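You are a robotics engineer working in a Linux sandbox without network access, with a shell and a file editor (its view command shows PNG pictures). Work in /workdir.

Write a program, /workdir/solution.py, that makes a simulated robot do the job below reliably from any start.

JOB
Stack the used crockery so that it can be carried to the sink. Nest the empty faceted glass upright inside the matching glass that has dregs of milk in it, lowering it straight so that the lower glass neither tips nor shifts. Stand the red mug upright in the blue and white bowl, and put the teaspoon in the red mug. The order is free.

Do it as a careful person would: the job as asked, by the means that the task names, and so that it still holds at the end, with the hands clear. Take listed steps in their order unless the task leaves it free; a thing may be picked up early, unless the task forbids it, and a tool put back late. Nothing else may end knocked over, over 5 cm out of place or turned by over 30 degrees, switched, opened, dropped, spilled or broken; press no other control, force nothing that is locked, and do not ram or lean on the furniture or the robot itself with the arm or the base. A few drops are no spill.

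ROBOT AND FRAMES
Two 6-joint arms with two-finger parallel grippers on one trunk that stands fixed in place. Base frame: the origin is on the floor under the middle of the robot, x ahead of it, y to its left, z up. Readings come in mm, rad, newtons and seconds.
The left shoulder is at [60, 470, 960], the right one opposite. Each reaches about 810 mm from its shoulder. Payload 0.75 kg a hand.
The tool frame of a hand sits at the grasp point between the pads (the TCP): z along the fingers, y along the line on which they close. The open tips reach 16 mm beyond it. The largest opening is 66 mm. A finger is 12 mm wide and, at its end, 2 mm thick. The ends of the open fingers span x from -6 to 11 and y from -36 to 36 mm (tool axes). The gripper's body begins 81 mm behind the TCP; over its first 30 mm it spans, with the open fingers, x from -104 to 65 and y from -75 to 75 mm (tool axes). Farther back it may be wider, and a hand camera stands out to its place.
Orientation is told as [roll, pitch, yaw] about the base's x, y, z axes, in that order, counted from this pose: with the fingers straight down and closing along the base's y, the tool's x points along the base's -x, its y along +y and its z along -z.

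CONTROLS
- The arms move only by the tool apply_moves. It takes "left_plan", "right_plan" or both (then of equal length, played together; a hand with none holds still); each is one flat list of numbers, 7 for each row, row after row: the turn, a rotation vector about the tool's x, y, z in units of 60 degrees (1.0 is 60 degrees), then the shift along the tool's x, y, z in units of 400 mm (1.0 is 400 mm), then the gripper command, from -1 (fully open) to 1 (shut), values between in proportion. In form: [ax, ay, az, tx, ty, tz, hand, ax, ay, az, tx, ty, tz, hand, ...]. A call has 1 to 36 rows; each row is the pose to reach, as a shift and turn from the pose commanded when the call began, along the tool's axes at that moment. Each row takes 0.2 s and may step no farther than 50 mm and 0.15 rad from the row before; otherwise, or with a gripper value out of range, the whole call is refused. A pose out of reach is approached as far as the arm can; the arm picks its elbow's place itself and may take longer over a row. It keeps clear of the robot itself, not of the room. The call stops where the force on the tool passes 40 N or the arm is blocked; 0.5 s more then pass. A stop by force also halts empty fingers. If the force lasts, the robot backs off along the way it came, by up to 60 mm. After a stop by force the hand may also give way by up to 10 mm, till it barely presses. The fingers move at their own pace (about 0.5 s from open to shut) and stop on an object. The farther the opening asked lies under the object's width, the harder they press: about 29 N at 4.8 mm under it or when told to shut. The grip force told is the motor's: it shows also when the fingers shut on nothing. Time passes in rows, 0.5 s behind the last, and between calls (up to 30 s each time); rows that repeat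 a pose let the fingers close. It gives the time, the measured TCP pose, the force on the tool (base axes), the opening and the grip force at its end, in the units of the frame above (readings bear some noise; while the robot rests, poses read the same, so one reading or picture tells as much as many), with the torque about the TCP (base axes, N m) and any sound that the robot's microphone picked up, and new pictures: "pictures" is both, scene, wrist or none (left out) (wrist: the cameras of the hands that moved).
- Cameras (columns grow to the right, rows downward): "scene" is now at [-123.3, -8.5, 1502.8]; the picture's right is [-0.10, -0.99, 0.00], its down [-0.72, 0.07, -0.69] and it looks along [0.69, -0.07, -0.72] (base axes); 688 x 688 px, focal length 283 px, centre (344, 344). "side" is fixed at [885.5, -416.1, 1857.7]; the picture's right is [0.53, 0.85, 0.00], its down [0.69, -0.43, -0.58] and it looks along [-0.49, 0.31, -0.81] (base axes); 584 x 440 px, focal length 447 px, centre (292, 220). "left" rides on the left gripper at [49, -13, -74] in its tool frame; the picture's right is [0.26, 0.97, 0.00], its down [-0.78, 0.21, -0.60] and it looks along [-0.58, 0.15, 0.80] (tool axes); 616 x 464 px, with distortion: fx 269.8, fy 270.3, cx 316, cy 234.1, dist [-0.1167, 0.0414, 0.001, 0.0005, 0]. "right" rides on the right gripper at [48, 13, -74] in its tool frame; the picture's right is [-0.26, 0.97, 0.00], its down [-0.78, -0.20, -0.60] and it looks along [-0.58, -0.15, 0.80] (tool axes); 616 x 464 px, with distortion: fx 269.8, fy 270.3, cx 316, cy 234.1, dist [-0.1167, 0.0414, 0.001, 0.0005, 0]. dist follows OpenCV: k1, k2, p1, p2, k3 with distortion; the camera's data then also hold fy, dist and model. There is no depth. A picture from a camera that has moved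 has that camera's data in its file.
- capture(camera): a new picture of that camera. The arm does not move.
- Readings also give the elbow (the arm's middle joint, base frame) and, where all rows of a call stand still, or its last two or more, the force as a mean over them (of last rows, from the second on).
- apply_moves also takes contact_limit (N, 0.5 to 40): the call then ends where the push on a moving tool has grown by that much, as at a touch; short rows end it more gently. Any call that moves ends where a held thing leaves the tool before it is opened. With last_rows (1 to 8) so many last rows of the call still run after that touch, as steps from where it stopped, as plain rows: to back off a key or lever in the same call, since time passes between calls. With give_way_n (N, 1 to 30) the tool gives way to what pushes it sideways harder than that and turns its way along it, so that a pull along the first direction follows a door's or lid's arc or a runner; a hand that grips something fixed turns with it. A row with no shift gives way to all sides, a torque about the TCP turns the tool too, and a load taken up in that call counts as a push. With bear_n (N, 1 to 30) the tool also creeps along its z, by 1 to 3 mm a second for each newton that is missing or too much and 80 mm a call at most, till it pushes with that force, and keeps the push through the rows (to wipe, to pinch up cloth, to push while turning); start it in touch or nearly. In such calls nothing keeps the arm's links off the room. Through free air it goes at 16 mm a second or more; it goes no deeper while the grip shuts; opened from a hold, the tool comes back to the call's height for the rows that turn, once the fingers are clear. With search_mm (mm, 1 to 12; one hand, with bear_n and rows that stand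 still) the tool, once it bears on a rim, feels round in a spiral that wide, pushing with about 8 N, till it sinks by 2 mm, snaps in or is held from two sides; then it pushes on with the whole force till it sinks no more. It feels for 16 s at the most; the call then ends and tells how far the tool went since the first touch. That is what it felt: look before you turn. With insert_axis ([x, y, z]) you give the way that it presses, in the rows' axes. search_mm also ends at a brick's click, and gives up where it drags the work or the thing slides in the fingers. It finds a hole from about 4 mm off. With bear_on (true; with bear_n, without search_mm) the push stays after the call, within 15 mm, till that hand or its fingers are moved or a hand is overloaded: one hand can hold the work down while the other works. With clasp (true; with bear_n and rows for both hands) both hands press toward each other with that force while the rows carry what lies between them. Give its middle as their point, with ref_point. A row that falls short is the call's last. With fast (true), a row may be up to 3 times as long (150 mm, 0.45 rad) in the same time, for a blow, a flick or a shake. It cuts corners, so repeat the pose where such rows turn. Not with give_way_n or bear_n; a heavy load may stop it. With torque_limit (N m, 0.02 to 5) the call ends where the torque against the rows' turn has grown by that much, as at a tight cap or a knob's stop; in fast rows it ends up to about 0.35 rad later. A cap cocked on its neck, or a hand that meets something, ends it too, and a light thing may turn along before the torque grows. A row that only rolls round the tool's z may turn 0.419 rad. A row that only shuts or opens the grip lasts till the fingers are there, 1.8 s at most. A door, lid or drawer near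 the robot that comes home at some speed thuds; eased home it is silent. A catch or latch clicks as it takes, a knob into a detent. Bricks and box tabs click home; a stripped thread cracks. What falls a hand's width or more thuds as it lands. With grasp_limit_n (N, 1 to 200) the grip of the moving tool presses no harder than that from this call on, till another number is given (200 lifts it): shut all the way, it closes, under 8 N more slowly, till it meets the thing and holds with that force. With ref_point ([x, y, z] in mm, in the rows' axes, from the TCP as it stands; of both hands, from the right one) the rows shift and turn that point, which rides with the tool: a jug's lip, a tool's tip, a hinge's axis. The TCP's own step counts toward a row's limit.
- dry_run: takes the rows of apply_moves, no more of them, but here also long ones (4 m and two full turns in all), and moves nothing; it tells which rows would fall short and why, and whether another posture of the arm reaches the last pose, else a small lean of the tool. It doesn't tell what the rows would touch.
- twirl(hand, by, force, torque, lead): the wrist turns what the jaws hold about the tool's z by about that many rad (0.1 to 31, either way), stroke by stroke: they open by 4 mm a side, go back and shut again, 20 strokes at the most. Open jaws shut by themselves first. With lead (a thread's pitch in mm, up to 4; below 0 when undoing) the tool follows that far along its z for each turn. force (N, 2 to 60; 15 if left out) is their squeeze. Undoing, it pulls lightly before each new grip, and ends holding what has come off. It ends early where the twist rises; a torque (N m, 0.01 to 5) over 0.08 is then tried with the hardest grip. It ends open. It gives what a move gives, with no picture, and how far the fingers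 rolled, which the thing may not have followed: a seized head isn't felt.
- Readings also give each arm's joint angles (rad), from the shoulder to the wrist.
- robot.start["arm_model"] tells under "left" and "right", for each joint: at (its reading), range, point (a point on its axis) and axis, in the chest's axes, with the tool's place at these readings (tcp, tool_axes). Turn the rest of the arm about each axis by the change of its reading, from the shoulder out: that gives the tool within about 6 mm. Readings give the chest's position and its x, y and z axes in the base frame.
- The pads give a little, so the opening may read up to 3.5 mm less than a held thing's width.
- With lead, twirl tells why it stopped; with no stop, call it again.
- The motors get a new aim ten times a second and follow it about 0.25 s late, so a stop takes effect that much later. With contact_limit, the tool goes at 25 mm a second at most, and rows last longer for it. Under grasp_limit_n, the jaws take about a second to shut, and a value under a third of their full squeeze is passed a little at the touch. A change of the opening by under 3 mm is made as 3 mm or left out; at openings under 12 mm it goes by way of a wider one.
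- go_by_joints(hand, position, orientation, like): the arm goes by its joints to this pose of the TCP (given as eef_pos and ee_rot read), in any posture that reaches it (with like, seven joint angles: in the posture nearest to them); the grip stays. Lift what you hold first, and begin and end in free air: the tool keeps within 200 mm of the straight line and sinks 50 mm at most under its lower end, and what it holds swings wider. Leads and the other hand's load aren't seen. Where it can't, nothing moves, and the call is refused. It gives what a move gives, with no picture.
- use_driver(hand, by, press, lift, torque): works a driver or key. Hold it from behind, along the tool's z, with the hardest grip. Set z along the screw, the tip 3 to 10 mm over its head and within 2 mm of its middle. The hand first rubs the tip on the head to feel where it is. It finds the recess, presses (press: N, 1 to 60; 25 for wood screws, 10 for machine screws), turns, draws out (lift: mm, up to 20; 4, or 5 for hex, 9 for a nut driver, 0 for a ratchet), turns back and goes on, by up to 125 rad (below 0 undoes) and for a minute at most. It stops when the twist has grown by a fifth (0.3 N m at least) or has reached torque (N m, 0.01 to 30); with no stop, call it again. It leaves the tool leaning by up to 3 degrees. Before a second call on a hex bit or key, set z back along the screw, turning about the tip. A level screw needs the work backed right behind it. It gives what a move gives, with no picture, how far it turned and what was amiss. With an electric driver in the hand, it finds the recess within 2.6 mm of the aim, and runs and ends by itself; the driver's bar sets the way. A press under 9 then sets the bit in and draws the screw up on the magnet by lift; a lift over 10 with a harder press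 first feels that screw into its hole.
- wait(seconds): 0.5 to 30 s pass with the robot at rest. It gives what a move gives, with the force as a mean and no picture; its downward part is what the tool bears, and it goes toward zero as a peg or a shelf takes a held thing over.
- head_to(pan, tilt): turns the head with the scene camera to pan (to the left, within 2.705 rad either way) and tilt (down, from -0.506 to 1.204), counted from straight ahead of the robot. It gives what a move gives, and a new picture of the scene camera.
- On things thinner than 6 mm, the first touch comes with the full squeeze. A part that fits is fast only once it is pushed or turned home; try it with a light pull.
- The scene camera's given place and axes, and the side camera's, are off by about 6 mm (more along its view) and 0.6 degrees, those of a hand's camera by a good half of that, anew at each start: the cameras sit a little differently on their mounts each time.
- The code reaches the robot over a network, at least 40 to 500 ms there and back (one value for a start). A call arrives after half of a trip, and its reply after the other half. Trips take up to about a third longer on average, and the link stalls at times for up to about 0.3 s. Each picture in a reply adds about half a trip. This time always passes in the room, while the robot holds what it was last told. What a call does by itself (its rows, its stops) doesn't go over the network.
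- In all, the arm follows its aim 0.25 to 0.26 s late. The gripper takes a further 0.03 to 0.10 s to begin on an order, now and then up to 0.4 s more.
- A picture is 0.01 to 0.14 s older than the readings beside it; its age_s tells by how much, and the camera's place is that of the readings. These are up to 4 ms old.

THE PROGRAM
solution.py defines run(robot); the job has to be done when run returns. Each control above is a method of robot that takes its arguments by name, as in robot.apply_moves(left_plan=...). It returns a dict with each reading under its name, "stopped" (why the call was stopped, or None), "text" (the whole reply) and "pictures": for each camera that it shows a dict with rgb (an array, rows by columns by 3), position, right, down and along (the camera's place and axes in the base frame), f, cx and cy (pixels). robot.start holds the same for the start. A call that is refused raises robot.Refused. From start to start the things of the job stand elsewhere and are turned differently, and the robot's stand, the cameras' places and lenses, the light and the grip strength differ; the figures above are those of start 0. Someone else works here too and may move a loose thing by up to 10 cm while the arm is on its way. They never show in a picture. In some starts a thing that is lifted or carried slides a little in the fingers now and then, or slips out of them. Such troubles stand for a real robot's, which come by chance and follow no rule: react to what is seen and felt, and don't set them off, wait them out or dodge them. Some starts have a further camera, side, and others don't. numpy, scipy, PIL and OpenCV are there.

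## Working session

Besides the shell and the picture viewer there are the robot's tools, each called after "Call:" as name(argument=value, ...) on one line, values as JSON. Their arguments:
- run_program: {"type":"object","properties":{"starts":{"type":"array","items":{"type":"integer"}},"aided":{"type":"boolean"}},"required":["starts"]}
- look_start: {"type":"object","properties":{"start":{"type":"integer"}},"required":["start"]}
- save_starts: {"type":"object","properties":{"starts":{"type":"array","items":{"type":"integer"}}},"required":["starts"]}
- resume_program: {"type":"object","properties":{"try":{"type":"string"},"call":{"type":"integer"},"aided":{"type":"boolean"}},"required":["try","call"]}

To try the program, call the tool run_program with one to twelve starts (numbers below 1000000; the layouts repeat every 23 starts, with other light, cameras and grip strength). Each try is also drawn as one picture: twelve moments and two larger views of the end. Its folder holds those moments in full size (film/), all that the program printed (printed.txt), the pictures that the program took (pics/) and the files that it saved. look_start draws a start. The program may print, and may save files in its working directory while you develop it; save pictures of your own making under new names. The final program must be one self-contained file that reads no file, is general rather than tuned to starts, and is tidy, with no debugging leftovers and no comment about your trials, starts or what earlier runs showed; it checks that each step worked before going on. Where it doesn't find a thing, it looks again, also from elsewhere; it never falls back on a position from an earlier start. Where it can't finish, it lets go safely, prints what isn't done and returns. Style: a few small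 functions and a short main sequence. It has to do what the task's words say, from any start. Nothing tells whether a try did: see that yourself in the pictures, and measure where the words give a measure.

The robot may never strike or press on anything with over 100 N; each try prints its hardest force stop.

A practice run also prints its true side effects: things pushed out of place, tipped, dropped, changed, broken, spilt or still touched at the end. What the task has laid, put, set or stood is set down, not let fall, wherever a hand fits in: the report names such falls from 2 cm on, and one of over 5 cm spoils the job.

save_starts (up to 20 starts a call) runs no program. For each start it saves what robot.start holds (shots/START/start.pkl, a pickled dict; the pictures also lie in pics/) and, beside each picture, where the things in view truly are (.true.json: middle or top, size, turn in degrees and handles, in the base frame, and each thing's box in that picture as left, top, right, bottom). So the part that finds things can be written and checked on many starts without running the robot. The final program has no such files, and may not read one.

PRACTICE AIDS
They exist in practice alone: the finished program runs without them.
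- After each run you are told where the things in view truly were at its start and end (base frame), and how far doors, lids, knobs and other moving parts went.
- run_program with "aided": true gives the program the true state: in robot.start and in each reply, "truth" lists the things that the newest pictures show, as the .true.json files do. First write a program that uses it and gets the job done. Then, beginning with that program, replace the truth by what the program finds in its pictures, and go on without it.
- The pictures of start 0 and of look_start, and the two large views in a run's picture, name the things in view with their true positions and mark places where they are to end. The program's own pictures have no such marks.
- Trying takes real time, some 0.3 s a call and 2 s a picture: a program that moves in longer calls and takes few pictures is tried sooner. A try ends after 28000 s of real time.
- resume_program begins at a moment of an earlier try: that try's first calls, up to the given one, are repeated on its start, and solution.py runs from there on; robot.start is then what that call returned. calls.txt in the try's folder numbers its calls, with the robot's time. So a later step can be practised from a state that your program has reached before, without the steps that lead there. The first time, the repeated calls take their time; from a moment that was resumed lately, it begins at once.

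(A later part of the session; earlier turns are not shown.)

View /workdir/runs/011_start7/film.png

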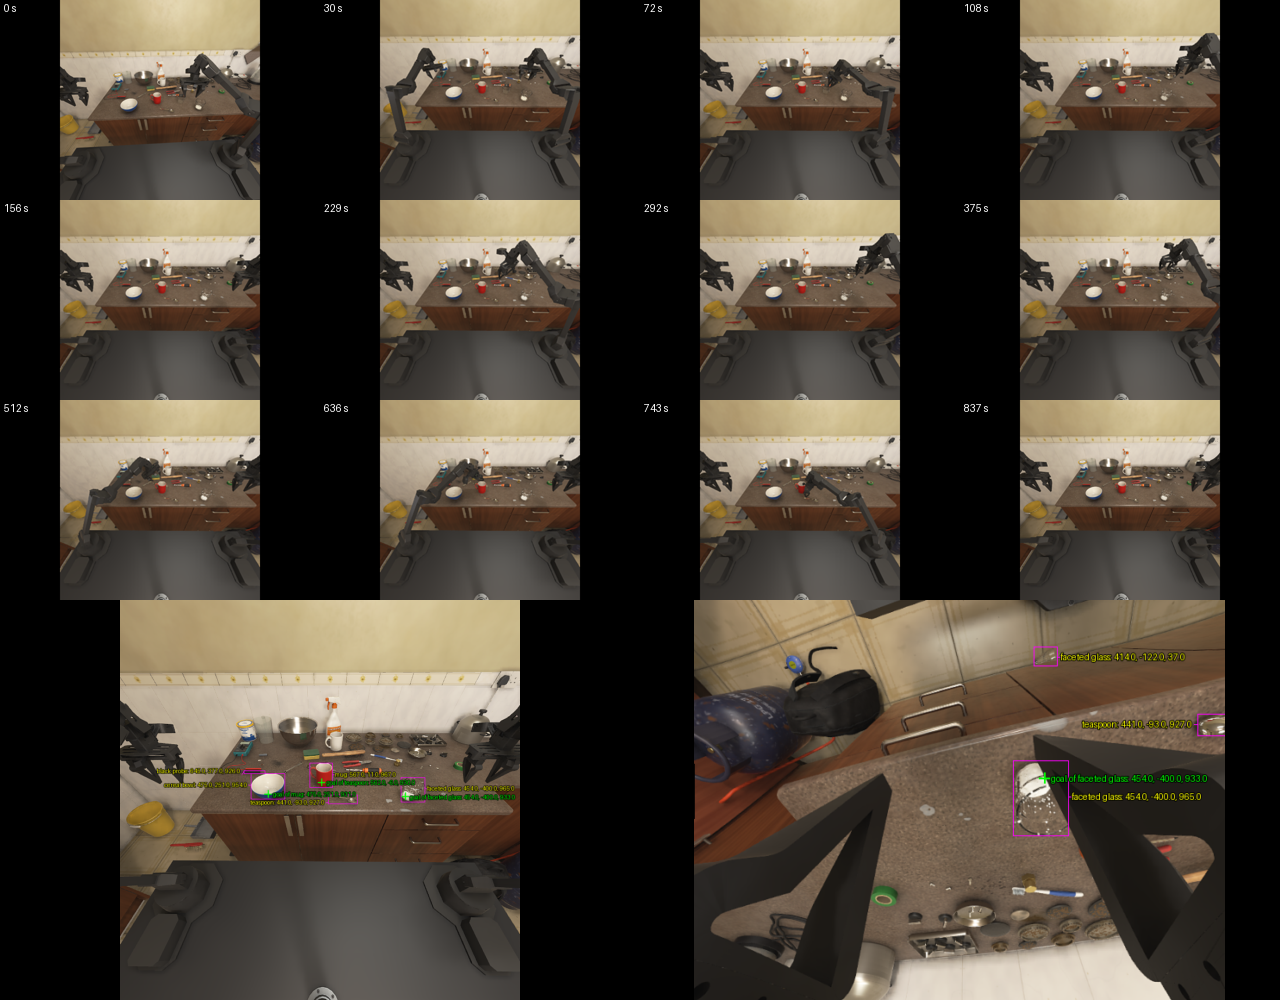

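```bash
cd /workdir && ls -la runs/01*/log.pkl; for s in 15 22 20 0 17; do echo == $s; grep -nE "Trouble|STOP|SOUND|PLAN|lower|let go|Not done|calib|IS_IN|MOVED|settle" runs/011_start$s/printed.txt | cut -c1-190 | grep -v "Trouble: the .* arm stopped"; done
```

```text
-rw-r--r-- 1 agent agent 29752291 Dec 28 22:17 runs/010_start1/log.pkl
-rw-r--r-- 1 agent agent 34882001 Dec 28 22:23 runs/010_start4/log.pkl
-rw-r--r-- 1 agent agent 29860220 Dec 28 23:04 runs/011_start0/log.pkl
-rw-r--r-- 1 agent agent 25819475 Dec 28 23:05 runs/011_start17/log.pkl
-rw-r--r-- 1 agent agent 35565370 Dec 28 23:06 runs/011_start20/log.pkl
-rw-r--r-- 1 agent agent 38721063 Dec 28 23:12 runs/011_start22/log.pkl
== 15
6:calib left 3 [ 1.1  0.1 -0.1 -2.6 -0.4 -2.6] [-2.5  2.5 -0.2]
7:calib right 3 [-0.7  0.2  0.1  1.7  0.7  0.3] [ 9.5  0.8 -6. ]
11:  IS_IN v7 empty glass False 0.49 [ 526.3 -254.9 1010. ] yaw 0 tilt 0.0 False
15:PLAN t54 empty glass right tilt 10 [0.4 0.3 1.3 0.2 1.4 1.9]  [-0.5 -0.1  0.6  1.5  0.3 -0. ] [-0.4 -0.7 -0.9] 14
18:   lower c34 left 16.4 gap 27.9 off [-0.4  0.1] 38:23.8/6 .. 33:20.7/5 29:17.9/5 26:16.4/6
19:Trouble: the fingers do not get round the empty glass.
20:  let go 27.9 None
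24:  IS_IN v13 empty glass False 0.47 [ 512.3 -254.5 1010. ] yaw 0 tilt 0.0 False
28:PLAN t94 empty glass right tilt 10 [0.4 0.3 1.3 0.2 1.5 1.7]  [-0.6 -0.1  0.5  1.5  0.4 -0. ] [-0.8 -0.7 -0.4] 32
31:   lower c61 left 2.7 gap 27.9 off [-0.2 -0. ] 38:24.5/6 .. 26:12.5/6 23:10.6/5 20:8.1/5 17:7.0/5 14:3.8/6 14:2.7/5
36:  MOVED? v20 glass with milk False [36.  19.5]
37:   lower c73 left 95.2 gap 3.4 off [-6.6  0.5] 108:83.6/15 .. 100:95.2/8
38:Trouble: the empty glass does not come to rest where it should.
39:   lower c79 left 13.3 gap 3.4 off [-0.1  0.2] 40:19.5/3 .. 36:18.5/3 33:15.5/5 30:13.3/3
40:  let go 3.4 [ 526.9 -249.7 1012.6] yaw -30 tilt 0.5
44:  IS_IN v22 empty glass False 0.34 [ 527. -250. 1010.] yaw -30 tilt 0.0 False
48:PLAN t168 empty glass right tilt 10 [0.4 0.4 1.2 0.1 1.5 2. ]  [-0.6 -0.2  0.6  1.5  0.4  0. ] [-0.9 -0.5 -0.1] 50
51:   lower c108 left -1.9 gap 27.5 off [ 0.1 -0.2] 31:23.5/7 .. 20:7.8/4 17:6.9/6 14:4.4/6 11:1.6/6 8:-1.8/6 8:-1.9/5
56:  MOVED? v29 glass with milk False [36.  13.5]
57:   lower c121 left 90.0 gap 2.4 off [-9.3 -1.6] 105:82.7/15 .. 96:90.0/-9
58:Trouble: the empty glass does not come to rest where it should.
59:   lower c129 left 19.1 gap 2.4 off [-0.2  0.2] 36:22.2/4 .. 32:19.3/8 28:19.1/7
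60:  let go 2.4 [ 486.8 -199.7 1018.3] yaw 0 tilt 0.6
64:  IS_IN v31 empty glass False 0.52 [ 487. -200. 1010.] yaw 0 tilt 0.0 False
68:PLAN t250 empty glass right tilt 10 [0.5 0.4 1.3 0.2 1.5 1.8]  [-0.6 -0.2  0.5  1.5  0.5  0. ] [-0.8 -0.4  0.2] 68
71:   lower c156 left 1.6 gap 27.9 off [ 0.5 -0.5] 36:23.2/6 .. 27:14.4/6 24:11.4/6 21:8.3/5 18:5.1/5 15:4.2/5 12:1.6/5
73:   STOP 161 stopped in row 7 (right hand): the held thing left the tool; the commanded pose is now the measured one
74:Trouble: the empty glass is not between the fingers.
75:  let go 0.0 None
79:  IS_IN v38 empty glass False 0.42 [ 489. -201. 1010.] yaw 0 tilt 0.0 False
83:PLAN t304 empty glass right tilt 10 [0.6 0.1 1.6 0.1 1.3 2.1]  [-0.6 -0.2  0.5  1.5  0.5  0.1] [-0.9 -0.4  0.4] 86
86:   lower c188 left -0.8 gap 27.9 off [0.3 0.2] 19:26.1/8 .. 6:13.6/6 3:10.1/8 0:5.7/6 -3:3.5/7 -6:-0.1/7 -7:-0.8/7
91:  MOVED? v45 glass with milk False [36.  15.9]
92:   settle c200 off [-1.6  0.8  3.2  0.  -0.3  0.3]
93:   lower c202 left 99.6 gap 2.4 off [-8.2 -0.2] 107:88.2/15 .. 99:99.6/-12
94:Trouble: the empty glass does not come to rest where it should.
95:Not done: the empty glass is not in the glass with milk.
96:   lower c210 left 11.0 gap 2.4 off [0.8 0.3] 18:20.8/5 .. 14:17.5/3 11:14.9/5 8:11.8/5 5:11.0/11
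97:  let go 2.4 [ 487.7 -199.5 1010.1] yaw 0 tilt 0.2
101:  IS_IN v47 red mug False 0.22 [ 568.5   -8.4 1015. ] yaw 0 tilt 0.0 False
105:PLAN t392 red mug left tilt 40 [-0.8  0.8  0.6 -0.2  1.  -2.7]  [ 1.2  0.1 -0.4 -2.8 -0.  -2.6] [-0.6 -0.3  1.6] 11
108:   lower c232 left 29.2 gap 27.9 off [-0.4  0.4] 61:31.4/8 .. 55:29.2/-8
109:Trouble: the fingers do not get round the red mug.
110:  let go 27.9 None
114:  IS_IN v53 red mug False 0.22 [ 562.8  -11.7 1015. ] yaw 104 tilt 0.0 False
118:PLAN t436 red mug left tilt 40 [-0.8  0.8  0.7 -0.2  1.  -2.7]  [ 1.1 -0.  -0.2 -2.8 -0.2 -2.6] [-0.5  0.3  1.2] 25
121:   STOP 254 stopped in row 3 (left hand): the force on the tool passed its limit at 40 N (the readings are from after the stop); the commanded pose is now the measured one
123:  let go 27.9 None
127:  IS_IN v59 red mug False 0.21 [ 563.4  -12.7 1015. ] yaw 104 tilt 0.0 False
131:PLAN t481 red mug left tilt 40 [-0.8  0.8  0.7 -0.2  1.  -2.7]  [ 1.1 -0.1 -0.3 -2.8 -0.2 -2.6] [-0.3  0.4  1.9] 43
134:   lower c275 left 34.9 gap 27.9 off [-0.5  0.7] 46:32.2/6 .. 39:34.9/2
135:Trouble: the fingers do not get round the red mug.
136:  let go 27.9 None
140:  IS_IN v65 red mug False 0.21 [ 563.1  -12.8 1015. ] yaw 104 tilt 0.0 False
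144:PLAN t525 red mug left tilt 40 [-0.8  0.8  0.6 -0.2  1.  -2.7]  [ 1.1 -0.  -0.4 -2.8 -0.1 -2.6] [-0.3  0.4  2. ] 61
147:   STOP 297 stopped in row 3 (left hand): the force on the tool passed its limit at 40 N (the readings are from after the stop); the commanded pose is now the measured one
149:  let go 27.9 None
153:  IS_IN v71 red mug False 0.22 [ 563.2  -13.  1015. ] yaw 104 tilt 0.0 False
157:PLAN t570 red mug left tilt 40 [-0.8  0.8  0.6 -0.2  1.  -2.7]  [ 1.1 -0.1 -0.3 -2.8 -0.1 -2.6] [-0.3  0.3  2. ] 78
160:   STOP 319 stopped in row 3 (left hand): the force on the tool passed its limit at 40 N (the readings are from after the stop); the commanded pose is now the measured one
162:Not done: the red mug is not in the bowl.
163:  let go 27.9 None
167:  IS_IN v77 teaspoon False 0.0 [443.8  89.6 920. ] yaw 95 tilt 0.0 False
171:PLAN t624 teaspoon left tilt 20 [-0.8  0.6  1.1 -0.2  1.1 -2.3] relay [ 1.1 -0.1 -0.3 -2.8 -0.1 -2.6] [-0.3  0.3  2.1] 84
177:   lower c354 left 1.9 gap 27.5 off [-0.2 -0. ] 13:27.3/2 .. 0:14.7/5 -3:11.3/7 -6:8.8/6 -9:5.0/7 -12:2.3/7 -14:1.9/11
179:   lower c367 left 3.3 gap 7.5 off [ 1.8 -0.1] 2:13.5/6 .. -1:9.5/7 -4:7.4/6 -7:5.3/6 -10:3.3/12 -12:3.3/13
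180:  let go 7.5 [488.9 149.9 920.6] yaw 30 tilt 0.4
184:  IS_IN v86 teaspoon False 0.0 [487. 150. 920.] yaw 30 tilt 0.0 False
188:PLAN t732 teaspoon left tilt -15 [-0.8  0.6  1.2  0.3  1.3 -1.3]  [ 1.1 -0.  -0.2 -2.8 -0.2 -2.6] [-0.5  0.3  1.4] 100
191:   lower c397 left 1.8 gap 27.5 off [ 0.5 -0.9] 13:21.6/5 .. 5:12.9/6 2:9.3/4 -1:8.4/7 -4:5.3/7 -7:2.5/6 -9:1.8/9
193:   STOP 403 stopped in row 10 (left hand): the held thing left the tool; the commanded pose is now the measured one
194:Trouble: the teaspoon is not between the fingers.
195:  let go 0.0 None
196:   SOUND 404 heard: thud
200:  IS_IN v93 teaspoon False 0.0 [481.  115.8 920. ] yaw 0 tilt 0.0 False
214:Trouble: no hand can take the teaspoon where it stands.
218:  IS_IN v100 teaspoon False 0.0 [ 652.9 -193.9  920. ] yaw -97 tilt 0.0 False
222:Trouble: no hand can take the teaspoon where it stands.
226:  IS_IN v104 teaspoon False 0.0 [ 652.6 -194.9  920. ] yaw -97 tilt 0.0 False
230:Trouble: no hand can take the teaspoon where it stands.
231:Not done: the teaspoon is not in the red mug.
== 22
6:calib left 3 [ 0.7  0.2 -0.  -1.4  0.6  5.3] [ 1.  -2.2 -3.5]
7:calib right 3 [ 2.1  0.2  0.2 -4.3 -0.3  3.3] [-5.2  2.   5.8]
11:  IS_IN v7 empty glass False 0.4 [ 364.1 -256.7 1010. ] yaw 0 tilt 0.0 False
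15:PLAN t48 empty glass right tilt 0 [ 0.6 -0.   1.8  0.1  1.4  1.9]  [ 2.3  0.   0.1 -4.4 -0.2  3.3] [-0.8 -0.6 -0.2] 14
18:   lower c40 left -0.2 gap 28.1 off [-0.1 -0.1] 21:24.6/5 .. 9:12.4/7 6:10.2/6 3:7.2/7 -0:3.7/6 -3:0.2/6 -4:-0.2/6
23:  MOVED? v14 glass with milk False [36.  11.9]
24:   lower c62 left 16.9 gap 4.0 off [-1.6  0.8] 92:83.6/7 .. 44:36.7/4 37:28.9/4 31:24.5/4 26:19.8/3 23:17.0/4 20:16.9/10
25:  let go 4.0 [ 408.9 -404.6 1043.3] yaw -45 tilt 0.8
28:  IS_IN v15 empty glass True 0.92 [ 411.4 -406.1 1036.8] yaw 0 tilt 6.3 [('facet', 408, -407, 998, 1), ('facet', 408, -407, 965, 0), ('mug', 461, -100, 967, 0), ('cerea', 399, 123, 954, 0
32:  IS_IN v17 red mug False 0.2 [ 442. -123. 1015.] yaw 0 tilt 0.0 False
36:PLAN t131 red mug right tilt 40 [0.6 0.2 1.7 0.6 0.7 2.3]  [ 2.2  0.2 -0.4 -4.4  0.   3.2] [-0.4 -0.3  1.1] 22
42:   lower c97 left 0.3 gap 28.1 off [ 0.1 -0. ] 25:24.9/7 .. 13:12.6/7 10:10.0/6 7:7.4/8 4:3.7/7 1:1.1/7 -0:0.3/7
47:  MOVED? v26 bowl True [16.   0.5]
48:   STOP 107 stopped in row 4 (right hand): the force on the tool passed its limit at 40 N (the readings are from after the stop); the commanded pose is now the measured one
50:   lower c117 left 11.9 gap 6.6 off [0.4 1.3] 24:23.1/4 .. 20:18.2/4 16:14.4/4 13:12.5/6 10:12.2/6 7:11.9/10
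51:  let go 6.6 [ 444.3 -198.8 1016.1] yaw 90 tilt 0.9
55:  IS_IN v28 red mug False 0.21 [ 444. -200. 1015.] yaw 90 tilt 0.0 False
59:PLAN t247 red mug right tilt 40 [ 0.6 -0.   2.   0.5  0.6  2.5]  [ 2.2  0.3 -0.4 -4.3  0.   3.1] [-0.5 -0.2  0.8] 36
62:   lower c148 left -0.7 gap 27.6 off [-0.7  1.2] 21:24.2/6 .. 9:12.7/6 6:9.5/7 3:6.6/7 0:3.4/7 -3:-0.2/7 -3:-0.7/6
67:  MOVED? v35 bowl True [18.  3.]
68:   STOP 158 stopped in row 3 (right hand): the force on the tool passed its limit at 40 N (the readings are from after the stop); the commanded pose is now the measured one
70:   lower c169 left 10.8 gap 6.3 off [0.8 1.4] 24:23.0/4 .. 20:16.9/4 16:14.2/4 13:11.7/6 10:11.2/9 7:10.8/10
71:  let go 6.3 [ 444.7 -198.8 1015.1] yaw 90 tilt 1.0
75:  IS_IN v37 red mug False 0.2 [ 444. -200. 1015.] yaw 90 tilt 0.0 False
79:PLAN t351 red mug right tilt 40 [ 0.5 -0.   1.9  0.6  0.7  2.3]  [ 2.2  0.4 -0.4 -4.3  0.1  3.1] [-0.6 -0.1  0.7] 48
82:   lower c199 left -0.6 gap 28.1 off [-0.8  1.2] 23:24.8/7 .. 11:13.4/6 8:10.0/8 5:7.3/7 2:3.7/7 -1:0.9/6 -2:-0.6/8
87:  MOVED? v44 bowl True [17.   1.4]
91:  MOVED? v46 bowl True [18.   2.2]
92:   STOP 214 stopped in row 3 (right hand): the force on the tool passed its limit at 40 N (the readings are from after the stop); the commanded pose is now the measured one
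94:   lower c224 left 11.5 gap 5.8 off [0.7 0.7] 23:20.5/4 .. 19:16.0/4 16:14.2/4 13:12.1/7 10:11.5/7
95:  let go 5.8 [ 444.7 -199.4 1015.5] yaw 90 tilt 0.5
99:  IS_IN v48 red mug False 0.2 [ 444. -200. 1015.] yaw 90 tilt 0.0 False
103:PLAN t460 red mug right tilt 40 [ 0.6 -0.   1.9  0.5  0.6  2.5]  [ 2.2  0.4 -0.4 -4.3  0.1  3.1] [-0.7 -0.2  0.6] 59
106:   lower c254 left 0.1 gap 27.8 off [-0.2  0.4] 20:22.8/3 .. 12:14.3/6 9:11.7/8 6:9.4/7 3:5.9/8 -0:3.2/7 -3:0.1/7
111:  MOVED? v55 bowl True [17.   1.1]
115:  MOVED? v57 bowl True [18.   1.5]
116:   STOP 270 stopped in row 5 (right hand): the force on the tool passed its limit at 40 N (the readings are from after the stop); the commanded pose is now the measured one
118:   lower c280 left 10.8 gap 5.8 off [-0.5  2.2] 21:22.2/4 .. 17:17.4/5 13:14.2/4 10:12.2/6 7:11.7/8 4:10.8/12
119:  let go 5.8 [ 443.4 -198.  1014.7] yaw 90 tilt 1.1
123:  IS_IN v59 red mug False 0.2 [ 444. -200. 1015.] yaw 90 tilt 0.0 False
127:PLAN t573 red mug right tilt 40 [ 0.6 -0.1  2.   0.5  0.6  2.5]  [ 2.2  0.4 -0.4 -4.3  0.1  3.1] [-0.6 -0.2  0.6] 71
130:   lower c312 left -0.4 gap 27.9 off [-0.3  0.1] 19:24.3/6 .. 7:12.5/6 4:9.6/8 1:6.4/8 -2:3.2/6 -5:-0.1/8 -6:-0.4/5
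135:  MOVED? v66 bowl True [17.   1.7]
136:   STOP 322 stopped in row 4 (right hand): the force on the tool passed its limit at 40 N (the readings are from after the stop); the commanded pose is now the measured one
138:Not done: the red mug is not in the bowl.
139:   lower c332 left 11.6 gap 6.0 off [-0.6  1.9] 24:23.0/5 .. 19:17.3/5 16:14.6/4 13:12.2/7 10:11.8/10 7:11.6/10
140:  let go 6.0 [ 443.4 -198.2 1015.6] yaw 90 tilt 0.9
144:  IS_IN v68 teaspoon False 0.01 [ 309.9 -113.3  920. ] yaw 100 tilt 0.0 False
148:PLAN t668 teaspoon right tilt 25 [ 1.   0.5  1.4 -0.2  1.6 -0.8] relay [ 2.2  0.3 -0.4 -4.3  0.   3.1] [-0.6 -0.2  0.8] 89
151:   lower c360 left 2.7 gap 28.1 off [0.6 0.1] 15:24.4/6 .. 3:12.7/5 0:9.8/6 -3:6.3/6 -6:3.4/5 -9:2.6/12 -9:2.7/15
153:   lower c373 left 3.4 gap 7.6 off [1.1 0.3] 2:14.2/6 .. -1:7.9/5 -4:5.9/6 -7:4.4/6 -10:3.5/12 -12:3.4/14
154:  let go 7.6 [365.2 -49.8 920.1] yaw -180 tilt 0.6
158:  IS_IN v75 teaspoon False 0.0 [364. -50. 920.] yaw 180 tilt 0.0 False
162:PLAN t744 teaspoon right tilt 15 [ 0.9  0.6  1.1 -0.1  1.3 -2.2]  [ 2.2  0.3 -0.3 -4.3  0.   3.1] [-0.5 -0.3  0.7] 105
165:   lower c399 left 2.4 gap 28.2 off [0.3 0.5] 14:23.2/4 .. 6:15.8/7 3:12.9/6 0:10.1/6 -3:6.9/7 -6:2.8/6 -9:2.4/12
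176:Trouble: the red mug is no longer to be seen.
177:   lower c420 left 13.7 gap 7.6 off [1.7 1.6] 6:13.9/10 .. 3:13.9/14 0:13.7/16
178:  let go 7.6 [ 366.  -248.1  930.4] yaw 150 tilt 1.1
182:  IS_IN v86 teaspoon False 0.01 [ 364. -250.  920.] yaw 150 tilt 0.0 False
186:Trouble: no hand can take the teaspoon where it stands.
190:  IS_IN v90 teaspoon False 0.0 [ 367.3 -247.9  920. ] yaw 150 tilt 0.0 False
194:Trouble: no hand can take the teaspoon where it stands.
198:  IS_IN v94 teaspoon False 0.0 [ 367.4 -248.1  920. ] yaw 150 tilt 0.0 False
202:Trouble: no hand can take the teaspoon where it stands.
203:Not done: the teaspoon is not in the red mug.
== 20
6:calib left 3 [-0.3 -0.2  0.   0.5  0.1 -1. ] [-4.   2.   4.2]
7:calib right 3 [-1.9 -0.4  0.5  3.6 -2.6 -0.3] [ 0.5 -2.  -1.8]
11:  IS_IN v7 empty glass False 0.31 [ 352.3 -213.3 1010. ] yaw 0 tilt 0.0 False
15:PLAN t62 empty glass right tilt 10 [ 0.7 -0.   1.8  0.1  1.4  2. ]  [-1.8 -0.3 -0.6  3.4 -2.2 -1.8] [-1.   0.6  4.4] 14
17:Trouble: the empty glass is no longer where it was.
21:  IS_IN v12 empty glass False 0.34 [ 362.4 -196.8 1010. ] yaw 0 tilt 0.0 False
25:PLAN t90 empty glass right tilt 10 [ 0.7 -0.   1.8  0.1  1.4  2. ]  [-1.8 -0.2 -0.4  3.4 -2.5 -1.8] [-0.8  0.6  2.5] 29
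28:   lower c49 left -1.2 gap 28.1 off [-0.1  0.2] 16:24.8/6 .. 4:12.2/8 1:9.5/7 -2:6.4/6 -5:3.0/7 -8:0.1/8 -9:-1.2/5
33:  MOVED? v19 glass with milk False [36.  21.8]
34:   lower c72 left 14.0 gap 4.1 off [-0.6  0.4] 93:84.1/7 .. 38:29.3/4 32:23.9/4 27:19.4/4 24:15.8/4 21:14.0/6 18:14.0/7
35:  let go 4.1 [ 482.9 -399.1 1040.5] yaw -15 tilt 0.7
38:  IS_IN v20 empty glass True 0.92 [ 481.3 -398.2 1039.9] yaw 0 tilt 3.3 [('facet', 471, -397, 996, 1), ('facet', 471, -397, 965, 0), ('mug', 441, 113, 967, 0), ('cerea', 392, 280, 954, 0)
42:  IS_IN v22 red mug False 0.23 [ 443.8   83.4 1015. ] yaw 0 tilt 0.0 False
46:PLAN t197 red mug left tilt 10 [-0.7  0.4  1.1 -0.2  1.5 -2. ]  [-0.4  0.4 -0.2  0.9 -0.  -0.2] [-0.8  0.2 -1.7] 14
49:   lower c104 left 1.4 gap 28.1 off [-0.4  0.8] 43:24.7/6 .. 31:10.4/5 28:9.1/5 25:6.1/4 22:4.3/5 19:1.6/5 18:1.4/-4
54:  MOVED? v29 bowl False [23.  12.4]
55:   lower c122 left 26.1 gap 5.1 off [-1.6  0.5] 85:75.3/5 .. 69:58.6/3 61:50.8/3 53:44.2/3 45:37.0/3 38:29.9/2 33:26.1/3
56:Trouble: the red mug does not come to rest where it should.
57:   lower c132 left 10.7 gap 5.1 off [-0.9 -0. ] 48:25.1/5 .. 43:15.9/5 39:12.5/4 35:11.4/4 32:11.1/5 29:10.7/7
58:  let go 5.1 [ 455.1  100.  1015.3] yaw 60 tilt 1.0
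62:  IS_IN v31 red mug False 0.21 [ 456.  100. 1015.] yaw 60 tilt 0.0 False
66:PLAN t312 red mug left tilt 10 [-0.7  0.5  1.1 -0.2  1.5 -2. ]  [-0.4  0.3 -0.4  0.8  0.3 -0.3] [-0.7  0.1  0.1] 32
69:   lower c161 left 2.0 gap 28.1 off [ 0.1 -0.4] 44:24.4/7 .. 32:13.4/6 29:10.3/6 26:8.9/6 23:5.5/5 20:2.6/5 20:2.0/5
74:  MOVED? v38 bowl False [23.  12.1]
75:   lower c181 left 18.2 gap 5.3 off [-1.   1.6] 85:74.9/5 .. 53:43.0/3 45:35.7/2 38:28.8/2 33:23.8/2 28:20.7/2 25:18.2/2
76:  let go 5.3 [ 387.5  278.5 1036.5] yaw 30 tilt 0.6
79:  IS_IN v39 red mug True 1.0 [ 385.1  275.6 1028. ] yaw 28 tilt 1.8 [('facet', 471, -397, 996, 1), ('facet', 471, -397, 965, 0), ('mug', 403, 287, 980, 5), ('cerea', 392, 280, 954, 0), ('
83:  IS_IN v41 teaspoon False 0.0 [341.   -4.9 920. ] yaw 110 tilt 0.0 False
87:PLAN t415 teaspoon left tilt -10 [-1.   0.8  0.8 -0.1  1.4  0.2]  [-0.4  0.2 -0.5  0.7  0.5 -0.3] [-0.5  0.   1. ] 53
89:Trouble: the teaspoon is no longer where it was.
90:  let go 66.0 None
94:  IS_IN v46 teaspoon False 0.0 [344.2   6.5 920. ] yaw 108 tilt 0.0 False
98:PLAN t453 teaspoon left tilt -10 [-1.   0.8  0.8 -0.1  1.4  0.2]  [-0.4  0.3 -0.5  0.7  0.5 -0.3] [-0.6  0.1  0.9] 68
100:Trouble: the teaspoon is no longer where it was.
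101:  let go 66.0 None
105:  IS_IN v51 teaspoon False 0.0 [344.4   7.3 920. ] yaw 108 tilt 0.0 False
109:PLAN t491 teaspoon left tilt -10 [-1.   0.8  0.8 -0.1  1.4  0.2]  [-0.4  0.3 -0.6  0.7  0.5 -0.3] [-0.7  0.2  0.9] 83
111:Trouble: the teaspoon is no longer where it was.
112:  let go 66.0 None
116:  IS_IN v56 teaspoon False 0.0 [344.2   7.  920. ] yaw 108 tilt 0.0 False
120:PLAN t530 teaspoon left tilt 5 [-1.   0.9  0.6 -0.   1.6 -2.9]  [-0.4  0.4 -0.6  0.7  0.6 -0.3] [-0.8  0.2  0.7] 97
123:   settle c245 off [ 0.4  0.8  5.4 -0.5 -0.4 -0.1]
124:   lower c255 left 1.9 gap 28.1 off [0.3 0.5] 60:31.8/6 .. 41:12.0/1 38:8.7/4 35:6.9/4 32:7.3/1 29:2.0/3 28:1.9/4
137:Trouble: the red mug is no longer to be seen.
138:   lower c281 left 3.3 gap 8.3 off [-0.1 -0.1] 14:14.6/6 .. 11:10.7/5 8:8.2/6 5:5.3/6 2:3.3/11 -0:3.3/12
139:  let go 8.3 [375.8  49.8 920.2] yaw -0 tilt 0.2
156:  IS_IN v76 teaspoon False 0.01 [376.  50. 920.] yaw 0 tilt 0.0 False
160:PLAN t728 teaspoon left tilt -25 [-1.2  0.4  1.5  0.4  1.1 -1.3]  [-0.4  0.4 -0.6  0.7  0.6 -0.3] [-0.7  0.2  0.8] 121
163:   lower c329 left 2.8 gap 28.5 off [-0.1 -1.3] 22:23.9/6 .. 10:12.8/6 7:9.7/6 4:6.3/6 1:3.2/6 -2:2.9/9 -2:2.8/11
164:Trouble: the teaspoon is not between the fingers.
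165:Not done: the teaspoon is not in the red mug.
166:  let go 0.0 None
== 0
6:calib left 3 [-0.9  0.   0.1  2.4  0.1  2.9] [-2.8  1.   2.8]
7:calib right 3 [-0.4  0.4 -0.9  1.2 -0.2  1.1] [ 2.   0.2 -4.5]
11:  IS_IN v7 empty glass False 0.34 [ 534.4 -127.1 1010. ] yaw 0 tilt 0.0 False
15:PLAN t60 empty glass right tilt 10 [0.6 0.6 0.8 0.1 1.6 2.5]  [-0.6  0.6 -0.8  1.4 -0.6  1.5] [-0.8  0.1 -0.1] 14
18:Trouble: the empty glass is no longer where it was.
19:  let go 65.9 None
23:  IS_IN v13 empty glass False 0.46 [ 530.1 -130.5 1010. ] yaw -0 tilt 0.0 False
27:PLAN t98 empty glass right tilt 10 [0.7 0.4 1.2 0.1 1.4 2.5]  [-0.5  0.4 -0.6  1.3 -0.7  1.5] [-0.5 -0.3 -0.3] 32
30:   lower c55 left -0.5 gap 27.9 off [-0.6 -1.2] 37:27.9/8 .. 24:13.2/7 21:11.2/6 18:8.0/6 15:4.8/6 12:1.0/6 9:-0.5/5
35:  MOVED? v20 glass with milk False [36. 16.]
36:   lower c78 left 12.7 gap 2.9 off [-0.9 -0.2] 97:82.7/11 .. 42:26.7/5 37:22.2/5 32:17.9/6 29:15.4/5 26:12.9/6 23:12.7/8
37:  let go 2.9 [ 544.9 -402.9 1039.3] yaw -30 tilt 0.8
40:  IS_IN v21 empty glass True 0.83 [ 544.2 -401.4 1035.4] yaw -0 tilt 2.6 [('facet', 541, -402, 992, 1), ('facet', 541, -402, 965, 0), ('mug', 542, 7, 967, 0), ('cerea', 455, 228, 954, 0),
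45:  IS_IN v24 red mug False 0.21 [ 548.1   -6.4 1015. ] yaw 0 tilt 0.0 False
49:PLAN t211 red mug left tilt 40 [-0.7  0.7  0.8 -0.4  1.  -2.6]  [-0.9 -0.3  0.5  2.   0.1  1.7] [-0.9  0.5  1.6] 16
52:   settle c105 off [ 0.9  0.7  4.9 -0.2 -0.5  0.3]
53:   lower c107 left 31.7 gap 27.9 off [0.5 2. ] 65:31.1/9 .. 59:31.7/6
54:Trouble: the fingers do not get round the red mug.
55:  let go 27.9 None
59:  IS_IN v30 red mug False 0.19 [ 534.9  -10.3 1015. ] yaw 80 tilt 0.0 False
63:PLAN t261 red mug left tilt 40 [-0.7  0.7  0.8 -0.4  1.  -2.6]  [-0.8 -0.   0.8  1.9 -0.1  1.8] [-0.6  0.1 -0.8] 29
66:   settle c127 off [ 0.8  1.   6.3 -0.3 -0.6  0.1]
67:   lower c129 left 33.2 gap 27.9 off [-0.4  1.7] 67:33.3/8 .. 60:33.2/6
68:Trouble: the fingers do not get round the red mug.
69:  let go 27.9 None
73:  IS_IN v36 red mug False 0.19 [ 535.3   -9.8 1015. ] yaw 80 tilt 0.0 False
77:PLAN t310 red mug left tilt 40 [-0.7  0.7  0.8 -0.4  1.  -2.6]  [-0.8 -0.1  0.8  1.9 -0.1  1.8] [-0.7 -0.  -0.8] 44
80:   settle c149 off [-0.6 -0.3  5.  -0.2  0.2  0.1]
81:   lower c159 left 1.4 gap 27.9 off [0.5 0.3] 65:32.1/7 .. 46:12.5/7 43:8.6/7 40:6.6/6 37:4.9/6 34:2.5/6 33:1.4/6
86:  MOVED? v43 bowl True [13.   0.1]
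90:  MOVED? v45 bowl True [13.   0.3]
91:   lower c187 left 9.5 gap 6.3 off [-0.5 -1.3] 85:77.8/5 .. 26:18.4/4 22:14.6/4 19:12.2/4 16:10.0/10 13:9.8/13 10:9.5/15
92:  let go 6.3 [ 448.5  225.9 1027.8] yaw 45 tilt 0.7
95:  IS_IN v46 red mug True 1.0 [ 449.7  225.5 1030.2] yaw 48 tilt 2.7 [('facet', 541, -402, 992, 1), ('facet', 541, -402, 965, 0), ('mug', 462, 237, 981, 4), ('cerea', 455, 228, 954, 0), ('
99:  IS_IN v48 teaspoon False 0.02 [422.3  36.1 920. ] yaw 95 tilt 0.0 False
103:PLAN t425 teaspoon right tilt -40 [ 0.7  0.6  1.3  0.7  1.  -1.4] relay [-0.5  0.3 -0.3  1.3 -0.9  1.5] [-0.6 -0.2 -0.5] 40
109:   lower c221 left 2.9 gap 27.4 off [1.4 0. ] 14:24.0/6 .. 2:10.4/7 -1:8.4/6 -4:5.7/6 -7:3.2/6 -10:2.9/9 -10:2.9/11
111:   lower c235 left 2.3 gap 8.0 off [-0.3  0.3] 35:15.2/2 .. 32:7.5/3 29:4.8/-1 26:2.3/3 23:2.5/2 20:2.3/4 20:2.3/3
112:  let go 8.0 [486.7  50.8 919.4] yaw 0 tilt 0.2
116:  IS_IN v57 teaspoon False 0.02 [487.  50. 920.] yaw 0 tilt 0.0 False
120:PLAN t547 teaspoon left tilt -25 [-1.   0.6  1.2  0.4  1.1 -1.1]  [-0.8 -0.1  0.7  2.  -0.   1.7] [-0.6 -0.1 -0.1] 77
123:   settle c257 off [ 1.3 -0.6 -3.7  0.2 -0.2 -0.1]
124:   lower c265 left 2.2 gap 27.6 off [0.9 0.9] 21:21.3/3 .. 13:10.4/5 10:9.0/6 7:7.1/6 4:4.9/6 1:2.2/7 -1:2.2/10
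129:  MOVED? v64 red mug False [2. 2.]
130:   lower c291 left 12.2 gap 8.0 off [-1.   0.6] 127:106.7/12 .. 48:29.1/6 42:24.3/6 38:19.9/6 34:16.6/7 31:14.3/6 28:12.2/6
131:  let go 8.0 [ 448.6  212.3 1015.8] yaw 88 tilt 66.1
133:  IS_IN v65 teaspoon True 0.17 [ 448.9  211.7 1006.6] yaw 90 tilt 66.0 [('facet', 541, -402, 992, 1), ('facet', 541, -402, 965, 0), ('mug', 462, 237, 981, 4), ('cerea', 455, 228, 954, 0)
== 17
6:calib left 3 [ 0.3  0.4 -0.2 -0.6  0.9  4.8] [2.5 1.  0.2]
7:calib right 3 [-0.5  0.2 -0.2  1.2  0.6  2.5] [-3.5 -0.2  0.2]
11:  IS_IN v7 empty glass False 0.39 [ 513.3  -64.7 1010. ] yaw 0 tilt 0.0 False
15:PLAN t53 empty glass right tilt 20 [0.7 0.6 0.9 0.3 1.4 2.2]  [-0.5 -0.5  0.7  1.1  0.2  2. ] [-0.4 -0.   0.3] 12
18:   settle c31 off [ 0.6 -1.6  4.1  0.1 -0.4 -0. ]
19:   lower c40 left -0.5 gap 28.1 off [-0.4 -0.2] 49:28.3/9 .. 35:14.9/8 32:12.2/5 29:9.2/7 26:7.3/7 23:2.9/7 21:-0.5/6
24:  MOVED? v14 glass with milk False [25.  23.7]
25:   lower c63 left 13.3 gap 4.4 off [-0.9 -0.9] 94:83.7/6 .. 39:29.5/4 33:24.2/3 28:19.7/4 25:16.3/3 22:14.8/4 19:13.3/7
26:  let go 4.4 [ 466.9 -352.2 1039.9] yaw 15 tilt 0.8
29:  IS_IN v15 empty glass True 0.86 [ 464.7 -352.  1037.3] yaw -0 tilt 6.3 [('facet', 470, -352, 995, 1), ('facet', 470, -352, 965, 0), ('mug', 518, 73, 967, 0), ('cerea', 383, 267, 954, 0)
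33:  IS_IN v17 red mug False 0.19 [ 512.6   95.  1015. ] yaw 0 tilt 0.0 False
37:PLAN t163 red mug left tilt 20 [-0.6  0.6  0.9 -0.3  1.4 -2.2]  [ 0.7  0.4 -0.6 -1.3  1.5  3.5] [-0.7 -0.9  1.1] 14
40:   lower c95 left 0.7 gap 28.1 off [-0.4 -0.2] 50:28.4/9 .. 36:12.6/5 33:10.2/8 30:8.1/7 27:5.6/4 24:2.5/7 22:0.7/4
45:  MOVED? v24 bowl False [22.  10.7]
46:   lower c108 left 62.5 gap 5.5 off [-0.3  0.3] 84:74.7/4 .. 76:69.6/4 68:62.5/1
47:Trouble: the red mug does not come to rest where it should.
48:   lower c117 left 11.0 gap 5.5 off [-0.4  1.2] 46:23.7/4 .. 42:21.8/4 38:18.3/2 35:14.7/2 32:11.5/3 29:11.0/5
49:  let go 5.5 [ 509.5  151.2 1015.5] yaw -90 tilt 0.7
53:  IS_IN v26 red mug False 0.19 [ 510.  150. 1015.] yaw -90 tilt 0.0 False
57:PLAN t269 red mug left tilt 10 [-0.6  0.5  1.  -0.1  1.5 -2.2]  [ 0.6  0.5 -0.5 -1.3  1.5  3.5] [-0.6 -0.5  0.3] 30
60:   lower c139 left 15.5 gap 27.6 off [0.4 0.6] 44:23.5/9 .. 39:21.3/8 35:16.7/7 32:15.5/7
61:Trouble: the fingers do not get round the red mug.
62:  let go 27.6 None
66:  IS_IN v32 red mug False 0.2 [ 507.1  148.5 1015. ] yaw -92 tilt 0.0 False
70:PLAN t319 red mug left tilt 10 [-0.6  0.5  1.  -0.1  1.5 -2.2]  [ 0.6  0.4 -0.5 -1.3  1.6  3.5] [-0.6 -0.5  0.8] 47
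73:   lower c159 left 23.7 gap 27.6 off [ 0.2 -0.1] 44:24.0/8 .. 39:23.7/7
74:Trouble: the fingers do not get round the red mug.
75:  let go 27.6 None
79:  IS_IN v38 red mug False 0.2 [ 506.6  148.6 1015. ] yaw -92 tilt 0.0 False
83:PLAN t367 red mug left tilt 10 [-0.6  0.5  1.  -0.1  1.5 -2.2]  [ 0.6  0.4 -0.4 -1.3  1.6  3.5] [-0.6 -0.5  0.6] 65
86:   lower c185 left 0.7 gap 27.6 off [0.3 0.3] 42:22.7/8 .. 34:15.0/7 31:12.5/3 28:8.5/7 25:5.1/7 22:3.4/6 19:0.7/5
91:  MOVED? v45 bowl False [26.  11.8]
92:   lower c206 left 15.3 gap 4.4 off [-0.3  1.2] 85:75.6/6 .. 45:35.4/3 38:30.2/2 32:23.9/2 28:19.6/3 24:16.4/3 21:15.3/4
93:  let go 4.4 [ 382.3  271.1 1033.7] yaw -135 tilt 0.5
96:  IS_IN v46 red mug True 1.0 [ 387.7  271.1 1025.9] yaw -132 tilt 3.6 [('facet', 470, -352, 995, 1), ('facet', 470, -352, 965, 0), ('mug', 375, 256, 980, 6), ('cerea', 383, 267, 954, 0), 
100:  IS_IN v48 teaspoon False 0.0 [361.3 -10.4 920. ] yaw 130 tilt 0.0 False
104:PLAN t465 teaspoon right tilt -30 [ 0.7  0.7  1.1  0.5  1.4 -1.7] relay [-0.5 -0.5  0.5  1.   0.4  2. ] [-0.4  0.1  1.3] 21
110:   settle c233 off [ 1.8  0.9  4.1  0.4 -0.6 -0.2]
111:   lower c242 left 3.4 gap 28.1 off [ 0.2 -0.2] 21:24.3/4 .. 9:14.3/6 6:9.0/4 3:7.3/6 0:4.1/6 -3:3.4/12 -3:3.4/10
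113:   settle c251 off [-1.2  0.7  4.8  0.4  0.1 -0.1]
114:   lower c260 left 2.3 gap 8.1 off [-0.8 -0.6] 52:25.8/4 .. 40:13.4/3 37:7.8/3 34:6.4/2 31:5.9/0 28:4.0/3 26:2.3/3
115:  let go 8.1 [429.3  49.6 919.5] yaw 0 tilt 0.6
119:  IS_IN v57 teaspoon False 0.0 [430.  50. 920.] yaw 0 tilt 0.0 False
123:PLAN t600 teaspoon left tilt -25 [-1.1  0.5  1.4  0.4  1.1 -1.3]  [ 0.6  0.4 -0.4 -1.3  1.6  3.5] [-0.7 -0.4  0.2] 96
126:   lower c289 left 2.6 gap 28.3 off [0.9 0.2] 26:24.1/8 .. 14:11.7/5 11:8.9/7 8:5.6/6 5:3.6/6 2:2.6/11 2:2.6/12
131:  MOVED? v64 red mug False [3.  3.3]
132:   lower c318 left 9.5 gap 7.8 off [-2.5  0.1] 111:105.7/9 .. 26:21.1/6 22:17.7/5 18:14.9/5 15:13.7/5 12:10.6/6 9:9.5/6
133:  let go 7.8 [ 388.8  257.5 1010.3] yaw 103 tilt 66.7
135:  IS_IN v65 teaspoon True 0.19 [ 390.3  257.9 1003.8] yaw 105 tilt 66.0 [('facet', 470, -352, 995, 1), ('facet', 470, -352, 965, 0), ('mug', 375, 256, 980, 6), ('cerea', 383, 267, 954, 0
```

```bash
cd /workdir && sed -n 12,31p runs/011_start7/printed.txt | cut -c1-220; sed -n 38,52p runs/011_start7/calls.txt; echo; grep -nE "HELD|STOP.*left the" runs/011_start15/printed.txt | cut -c1-220; sed -n 66,78p runs/011_start15/printed.txt | cut -c1-200; sed -n '154,163p;395,405p' runs/011_start15/calls.txt
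```

```text
 v8 c22 empty glass: a=0.87 [ 543.2 -246.5 1010. ] yaw 0 tilt 0.0 d [ 0.   0.5 -0. ] | err [-4.8 -0.5 -0. ] true yaw -18.0 tilt 0
 v9 c24 empty glass: a=0.79 [ 544.3 -245.2 1010. ] yaw 0 tilt 0.0 d [ 1.1  1.3 -0. ] | err [-3.7  0.8 -0. ] true yaw -18.0 tilt 0
  located empty glass [ 544.3 -245.2 1010. ] yaw 0 tilt 0.0 | err [-3.7  0.8 -0. ] true yaw -18.0 tilt 0
PLAN t56 empty glass right tilt 10 [0.4 0.5 1.1 0.1 1.6 1.7]  [-1.4 -0.4  0.4  3.6  0.6  1.4] [-1.3 -0.6  3.5] 14
 v10 c26 empty glass: a=0.61 [ 542.8 -244.9 1010. ] yaw 0 tilt 0.0 d [-1.5  0.3 -0. ] | err [-5.2  1.1 -0. ] true yaw -18.0 tilt 0
 v11 c28 empty glass: a=0.69 [ 543.6 -245.1 1010. ] yaw 0 tilt 0.0 d [ 0.8 -0.1 -0. ] | err [-4.4  0.9 -0. ] true yaw -18.0 tilt 0
   lower c41 left 4.0 gap 28.0 off [ 0.2 -0.3] 41:27.2/10 .. 28:14.2/8 25:10.0/7 22:8.3/7 19:5.9/7 16:3.9/-2 14:4.0/5
 v12 c45 HELD empty glass: a=0.80 [ 542.3 -243.7 1018.6] yaw 1 tilt 0.9 hold [ 4.  38.8  2.9] chg [-0.3 -1.6 -1.2  0.2 -0.1 -0.6] | err [-2.7  0.3 -1.4] true yaw -15.0 tilt 2
 v13 c48 HELD empty glass: a=0.96 [ 552.9 -395.9 1128.6] yaw -0 tilt 0.5 hold [ 3.8 38.5  1.8] chg [-0.2 -0.4 -1.1  0.2  0.4 -0.2] | err [-5.1  0.1  0.6] true yaw -17.0 tilt 1
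 v13 c48 glass with milk: a=0.84 [ 446.9 -394.  1010. ] yaw 0 tilt 0.0 d [ 2.7 -0.6 -0. ] | err [-1.1  2.  -0. ] true yaw -158.0 tilt 0
   STOP 49 stopped in row 13 (right hand): the held thing left the tool; the commanded pose is now the measured one
Trouble: the empty glass is not between the fingers.
  let go 0.0 None
   SOUND 50 heard: thud, thud
 v14 c55 glass with milk: a=0.42 None  | err [-5.1  2.  -0. ] true yaw -161.0 tilt 0
overview glass with milk [array([ 462., -419.])]
 v15 c59 glass with milk: a=0.49 None  | err [-2.4  2.   0. ] true yaw -161.0 tilt 0
 v16 c61 glass with milk: a=0.71 [ 450.7 -399.9 1010. ] yaw -0 tilt 0.0 d [ 0.7 -0.9 -0. ] | err [-3.3  0.1 -0. ] true yaw -161.0 tilt 0
 v17 c63 glass with milk: a=0.60 None  | err [-3.3  0.1 -0. ] true yaw -161.0 tilt 0
 v18 c65 glass with milk: a=0.60 None  | err [-4.   1.5  0. ] true yaw -161.0 tilt 0
38 78.7 s apply_moves
39 80.0 s apply_moves
40 81.3 s apply_moves
41 82.6 s apply_moves
42 83.9 s apply_moves
43 85.5 s apply_moves
44 87.6 s apply_moves
45 87.8 s capture
46 91.1 s apply_moves
47 93.5 s apply_moves
48 93.7 s capture
49 97.7 s apply_moves
50 99.2 s apply_moves
51 101.5 s apply_moves
52 102.8 s apply_moves

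32: v18 c65 HELD empty glass: a=0.71 [ 513.5 -255.1 1022.1] yaw 1 tilt 1.0 hold [ 4.7 40.9  1.5] chg [ 0.1  0.5 -1.3  0.4  1.  -0.3] | err [-1.5 -0.1 -0.9] true yaw 126.0 tilt 1
33: v19 c68 HELD empty glass: a=0.88 [ 584.6 -431.6 1122.1] yaw -45 tilt 0.8 hold [ 4.1 41.3  2.5] chg [-0.6  0.4  1.   0.3  0.1 -0.1] | err [-3.4 -0.6 -1.9] true yaw 80.0 tilt 1
35: v20 c70 HELD empty glass: a=0.98 [ 583.5 -404.9 1119.2] yaw -60 tilt 0.4 hold [ 3.8 41.7  3. ] chg [-0.4  0.4  0.5  0.2  0.1  0. ] | err [-3.5 -0.9 -1.8] true yaw 65.0 tilt 1
52: v27 c112 HELD empty glass: a=0.82 [ 522.8 -252.  1023.4] yaw -0 tilt 2.0 hold [ 3.5 38.5 -2.3] chg [-1.8 -1.9 -0.5  1.1  1.3  0.9] | err [-3.2  0.   0.4] true yaw 91.0 tilt 3
53: v28 c115 HELD empty glass: a=0.96 [ 587.1 -432.7 1121.1] yaw -32 tilt 0.9 hold [ 3.2 38.8 -1.9] chg [-0.3  0.4  0.4  0.1  0.1  1.4] | err [-3.9  1.3  1.1] true yaw 62.0 tilt 2
55: v29 c117 HELD empty glass: a=0.98 [ 584.3 -404.3 1120.1] yaw -44 tilt 3.9 hold [ 3.  37.8 -0.9] chg [-0.2 -1.   1.  -1.3  3.8 -0.8] | err [-6.7  0.7  1.1] true yaw 47.0 tilt 3
72: v36 c160 HELD empty glass: a=0.90 [ 489.4 -199.7 1019.6] yaw -0 tilt 2.6 hold [ 3.8 41.7  0.7] chg [-1.   1.3 -1.   1.6  0.9  0.7] | err [-0.6 -0.7 -1.4] true yaw 91.0 tilt 2
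73:   STOP 161 stopped in row 7 (right hand): the held thing left the tool; the commanded pose is now the measured one
87: v43 c192 HELD empty glass: a=0.88 [ 422.  -218.3 1020.7] yaw -1 tilt 1.4 hold [ 3.3 39.  -0.3] chg [-1.9 -1.4  0.3  0.7  0.8  1.1] | err [-3.  -0.3  0.7] true yaw 116.0 tilt 2
88: v44 c195 HELD empty glass: a=0.94 [ 585.3 -497.4 1122.2] yaw -45 tilt 1.3 hold [ 3.8 39.1 -0.3] chg [ 0.5  0.1  0.   0.4 -0.2  0.1] | err [-3.7  0.6  0.2] true yaw 72.0 tilt 2
90: v45 c197 HELD empty glass: a=0.88 [ 590.1 -403.6 1117.6] yaw -45 tilt 0.5 hold [ 3.9 38.7 -0.1] chg [ 0.1 -0.4  0.2 -0.3 -0.  -0.1] | err [-4.9  1.4  0.6] true yaw 72.0 tilt 0
178: v84 c358 HELD teaspoon: a=0.92 [440.6  85.6 932.4] yaw 100 tilt 0.6 hold [-41.8   0.    0.1] chg [0. 0. 0. 0. 0. 0.] | err [ 2.6 -0.4 -0.6] true yaw 99.0 tilt 1
192: v91 c401 HELD teaspoon: a=0.88 [488.7 149.1 936.3] yaw 29 tilt 0.4 hold [-42.9   0.   28.5] chg [0. 0. 0. 0. 0. 0.] | err [3.7 0.1 0.3] true yaw 28.0 tilt 0
193:   STOP 403 stopped in row 10 (left hand): the held thing left the tool; the commanded pose is now the measured one
 v33 c141 empty glass: a=0.91 [ 487.6 -197.4 1010. ] yaw -0 tilt 0.0 d [-0.2  1.  -0. ] | err [-4.4  0.6 -0. ] true yaw 91.0 tilt 0
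  located empty glass [ 487.6 -197.4 1010. ] yaw -0 tilt 0.0 | err [-4.4  0.6 -0. ] true yaw 91.0 tilt 0
PLAN t250 empty glass right tilt 10 [0.5 0.4 1.3 0.2 1.5 1.8]  [-0.6 -0.2  0.5  1.5  0.5  0. ] [-0.8 -0.4  0.2] 68
 v34 c143 empty glass: a=0.78 [ 487.5 -196.9 1010. ] yaw -0 tilt 0.0 d [-0.2  0.5 -0. ] | err [-4.5  1.1 -0. ] true yaw 91.0 tilt 0
 v35 c145 empty glass: a=0.83 [ 488.3 -197.7 1010. ] yaw -0 tilt 0.0 d [ 0.8 -0.7 -0. ] | err [-3.7  0.3 -0. ] true yaw 91.0 tilt 0
   lower c156 left 1.6 gap 27.9 off [ 0.5 -0.5] 36:23.2/6 .. 27:14.4/6 24:11.4/6 21:8.3/5 18:5.1/5 15:4.2/5 12:1.6/5
 v36 c160 HELD empty glass: a=0.90 [ 489.4 -199.7 1019.6] yaw -0 tilt 2.6 hold [ 3.8 41.7  0.7] chg [-1.   1.3 -1.   1.6  0.9  0.7] | err [-0.6 -0.7 -1.4] true yaw 91.0 tilt 2
   STOP 161 stopped in row 7 (right hand): the held thing left the tool; the commanded pose is now the measured one
Trouble: the empty glass is not between the fingers.
  let go 0.0 None
 v37 c167 glass with milk: a=0.93 [ 601.1 -401.4 1010. ] yaw -0 tilt 0.0 d [-0.2 -0.2  0. ] | err [-4.9 -0.4  0. ] true yaw 119.0 tilt 0
 v38 c169 glass with milk: a=0.86 [ 600.7 -400.3 1010. ] yaw -0 tilt 0.0 d [-0.4  1.1 -0. ] | err [-5.3  0.7 -0. ] true yaw 119.0 tilt 0
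  located glass with milk [ 600.7 -400.3 1010. ] yaw -0 tilt 0.0 | err [-5.3  0.7 -0. ] true yaw 119.0 tilt 0
154 268.5 s apply_moves
155 269.6 s apply_moves
156 270.8 s apply_moves
157 272.0 s apply_moves
158 273.4 s apply_moves
159 275.5 s apply_moves
160 275.6 s capture
161 278.2 s apply_moves
162 279.6 s apply_moves
163 281.8 s apply_moves
395 753.2 s apply_moves
396 754.4 s apply_moves
397 755.6 s apply_moves
398 756.7 s apply_moves
399 758.1 s apply_moves
400 760.3 s apply_moves
401 760.3 s capture
402 763.4 s apply_moves
403 766.4 s apply_moves
404 767.8 s apply_moves
405 770.0 s apply_moves
```

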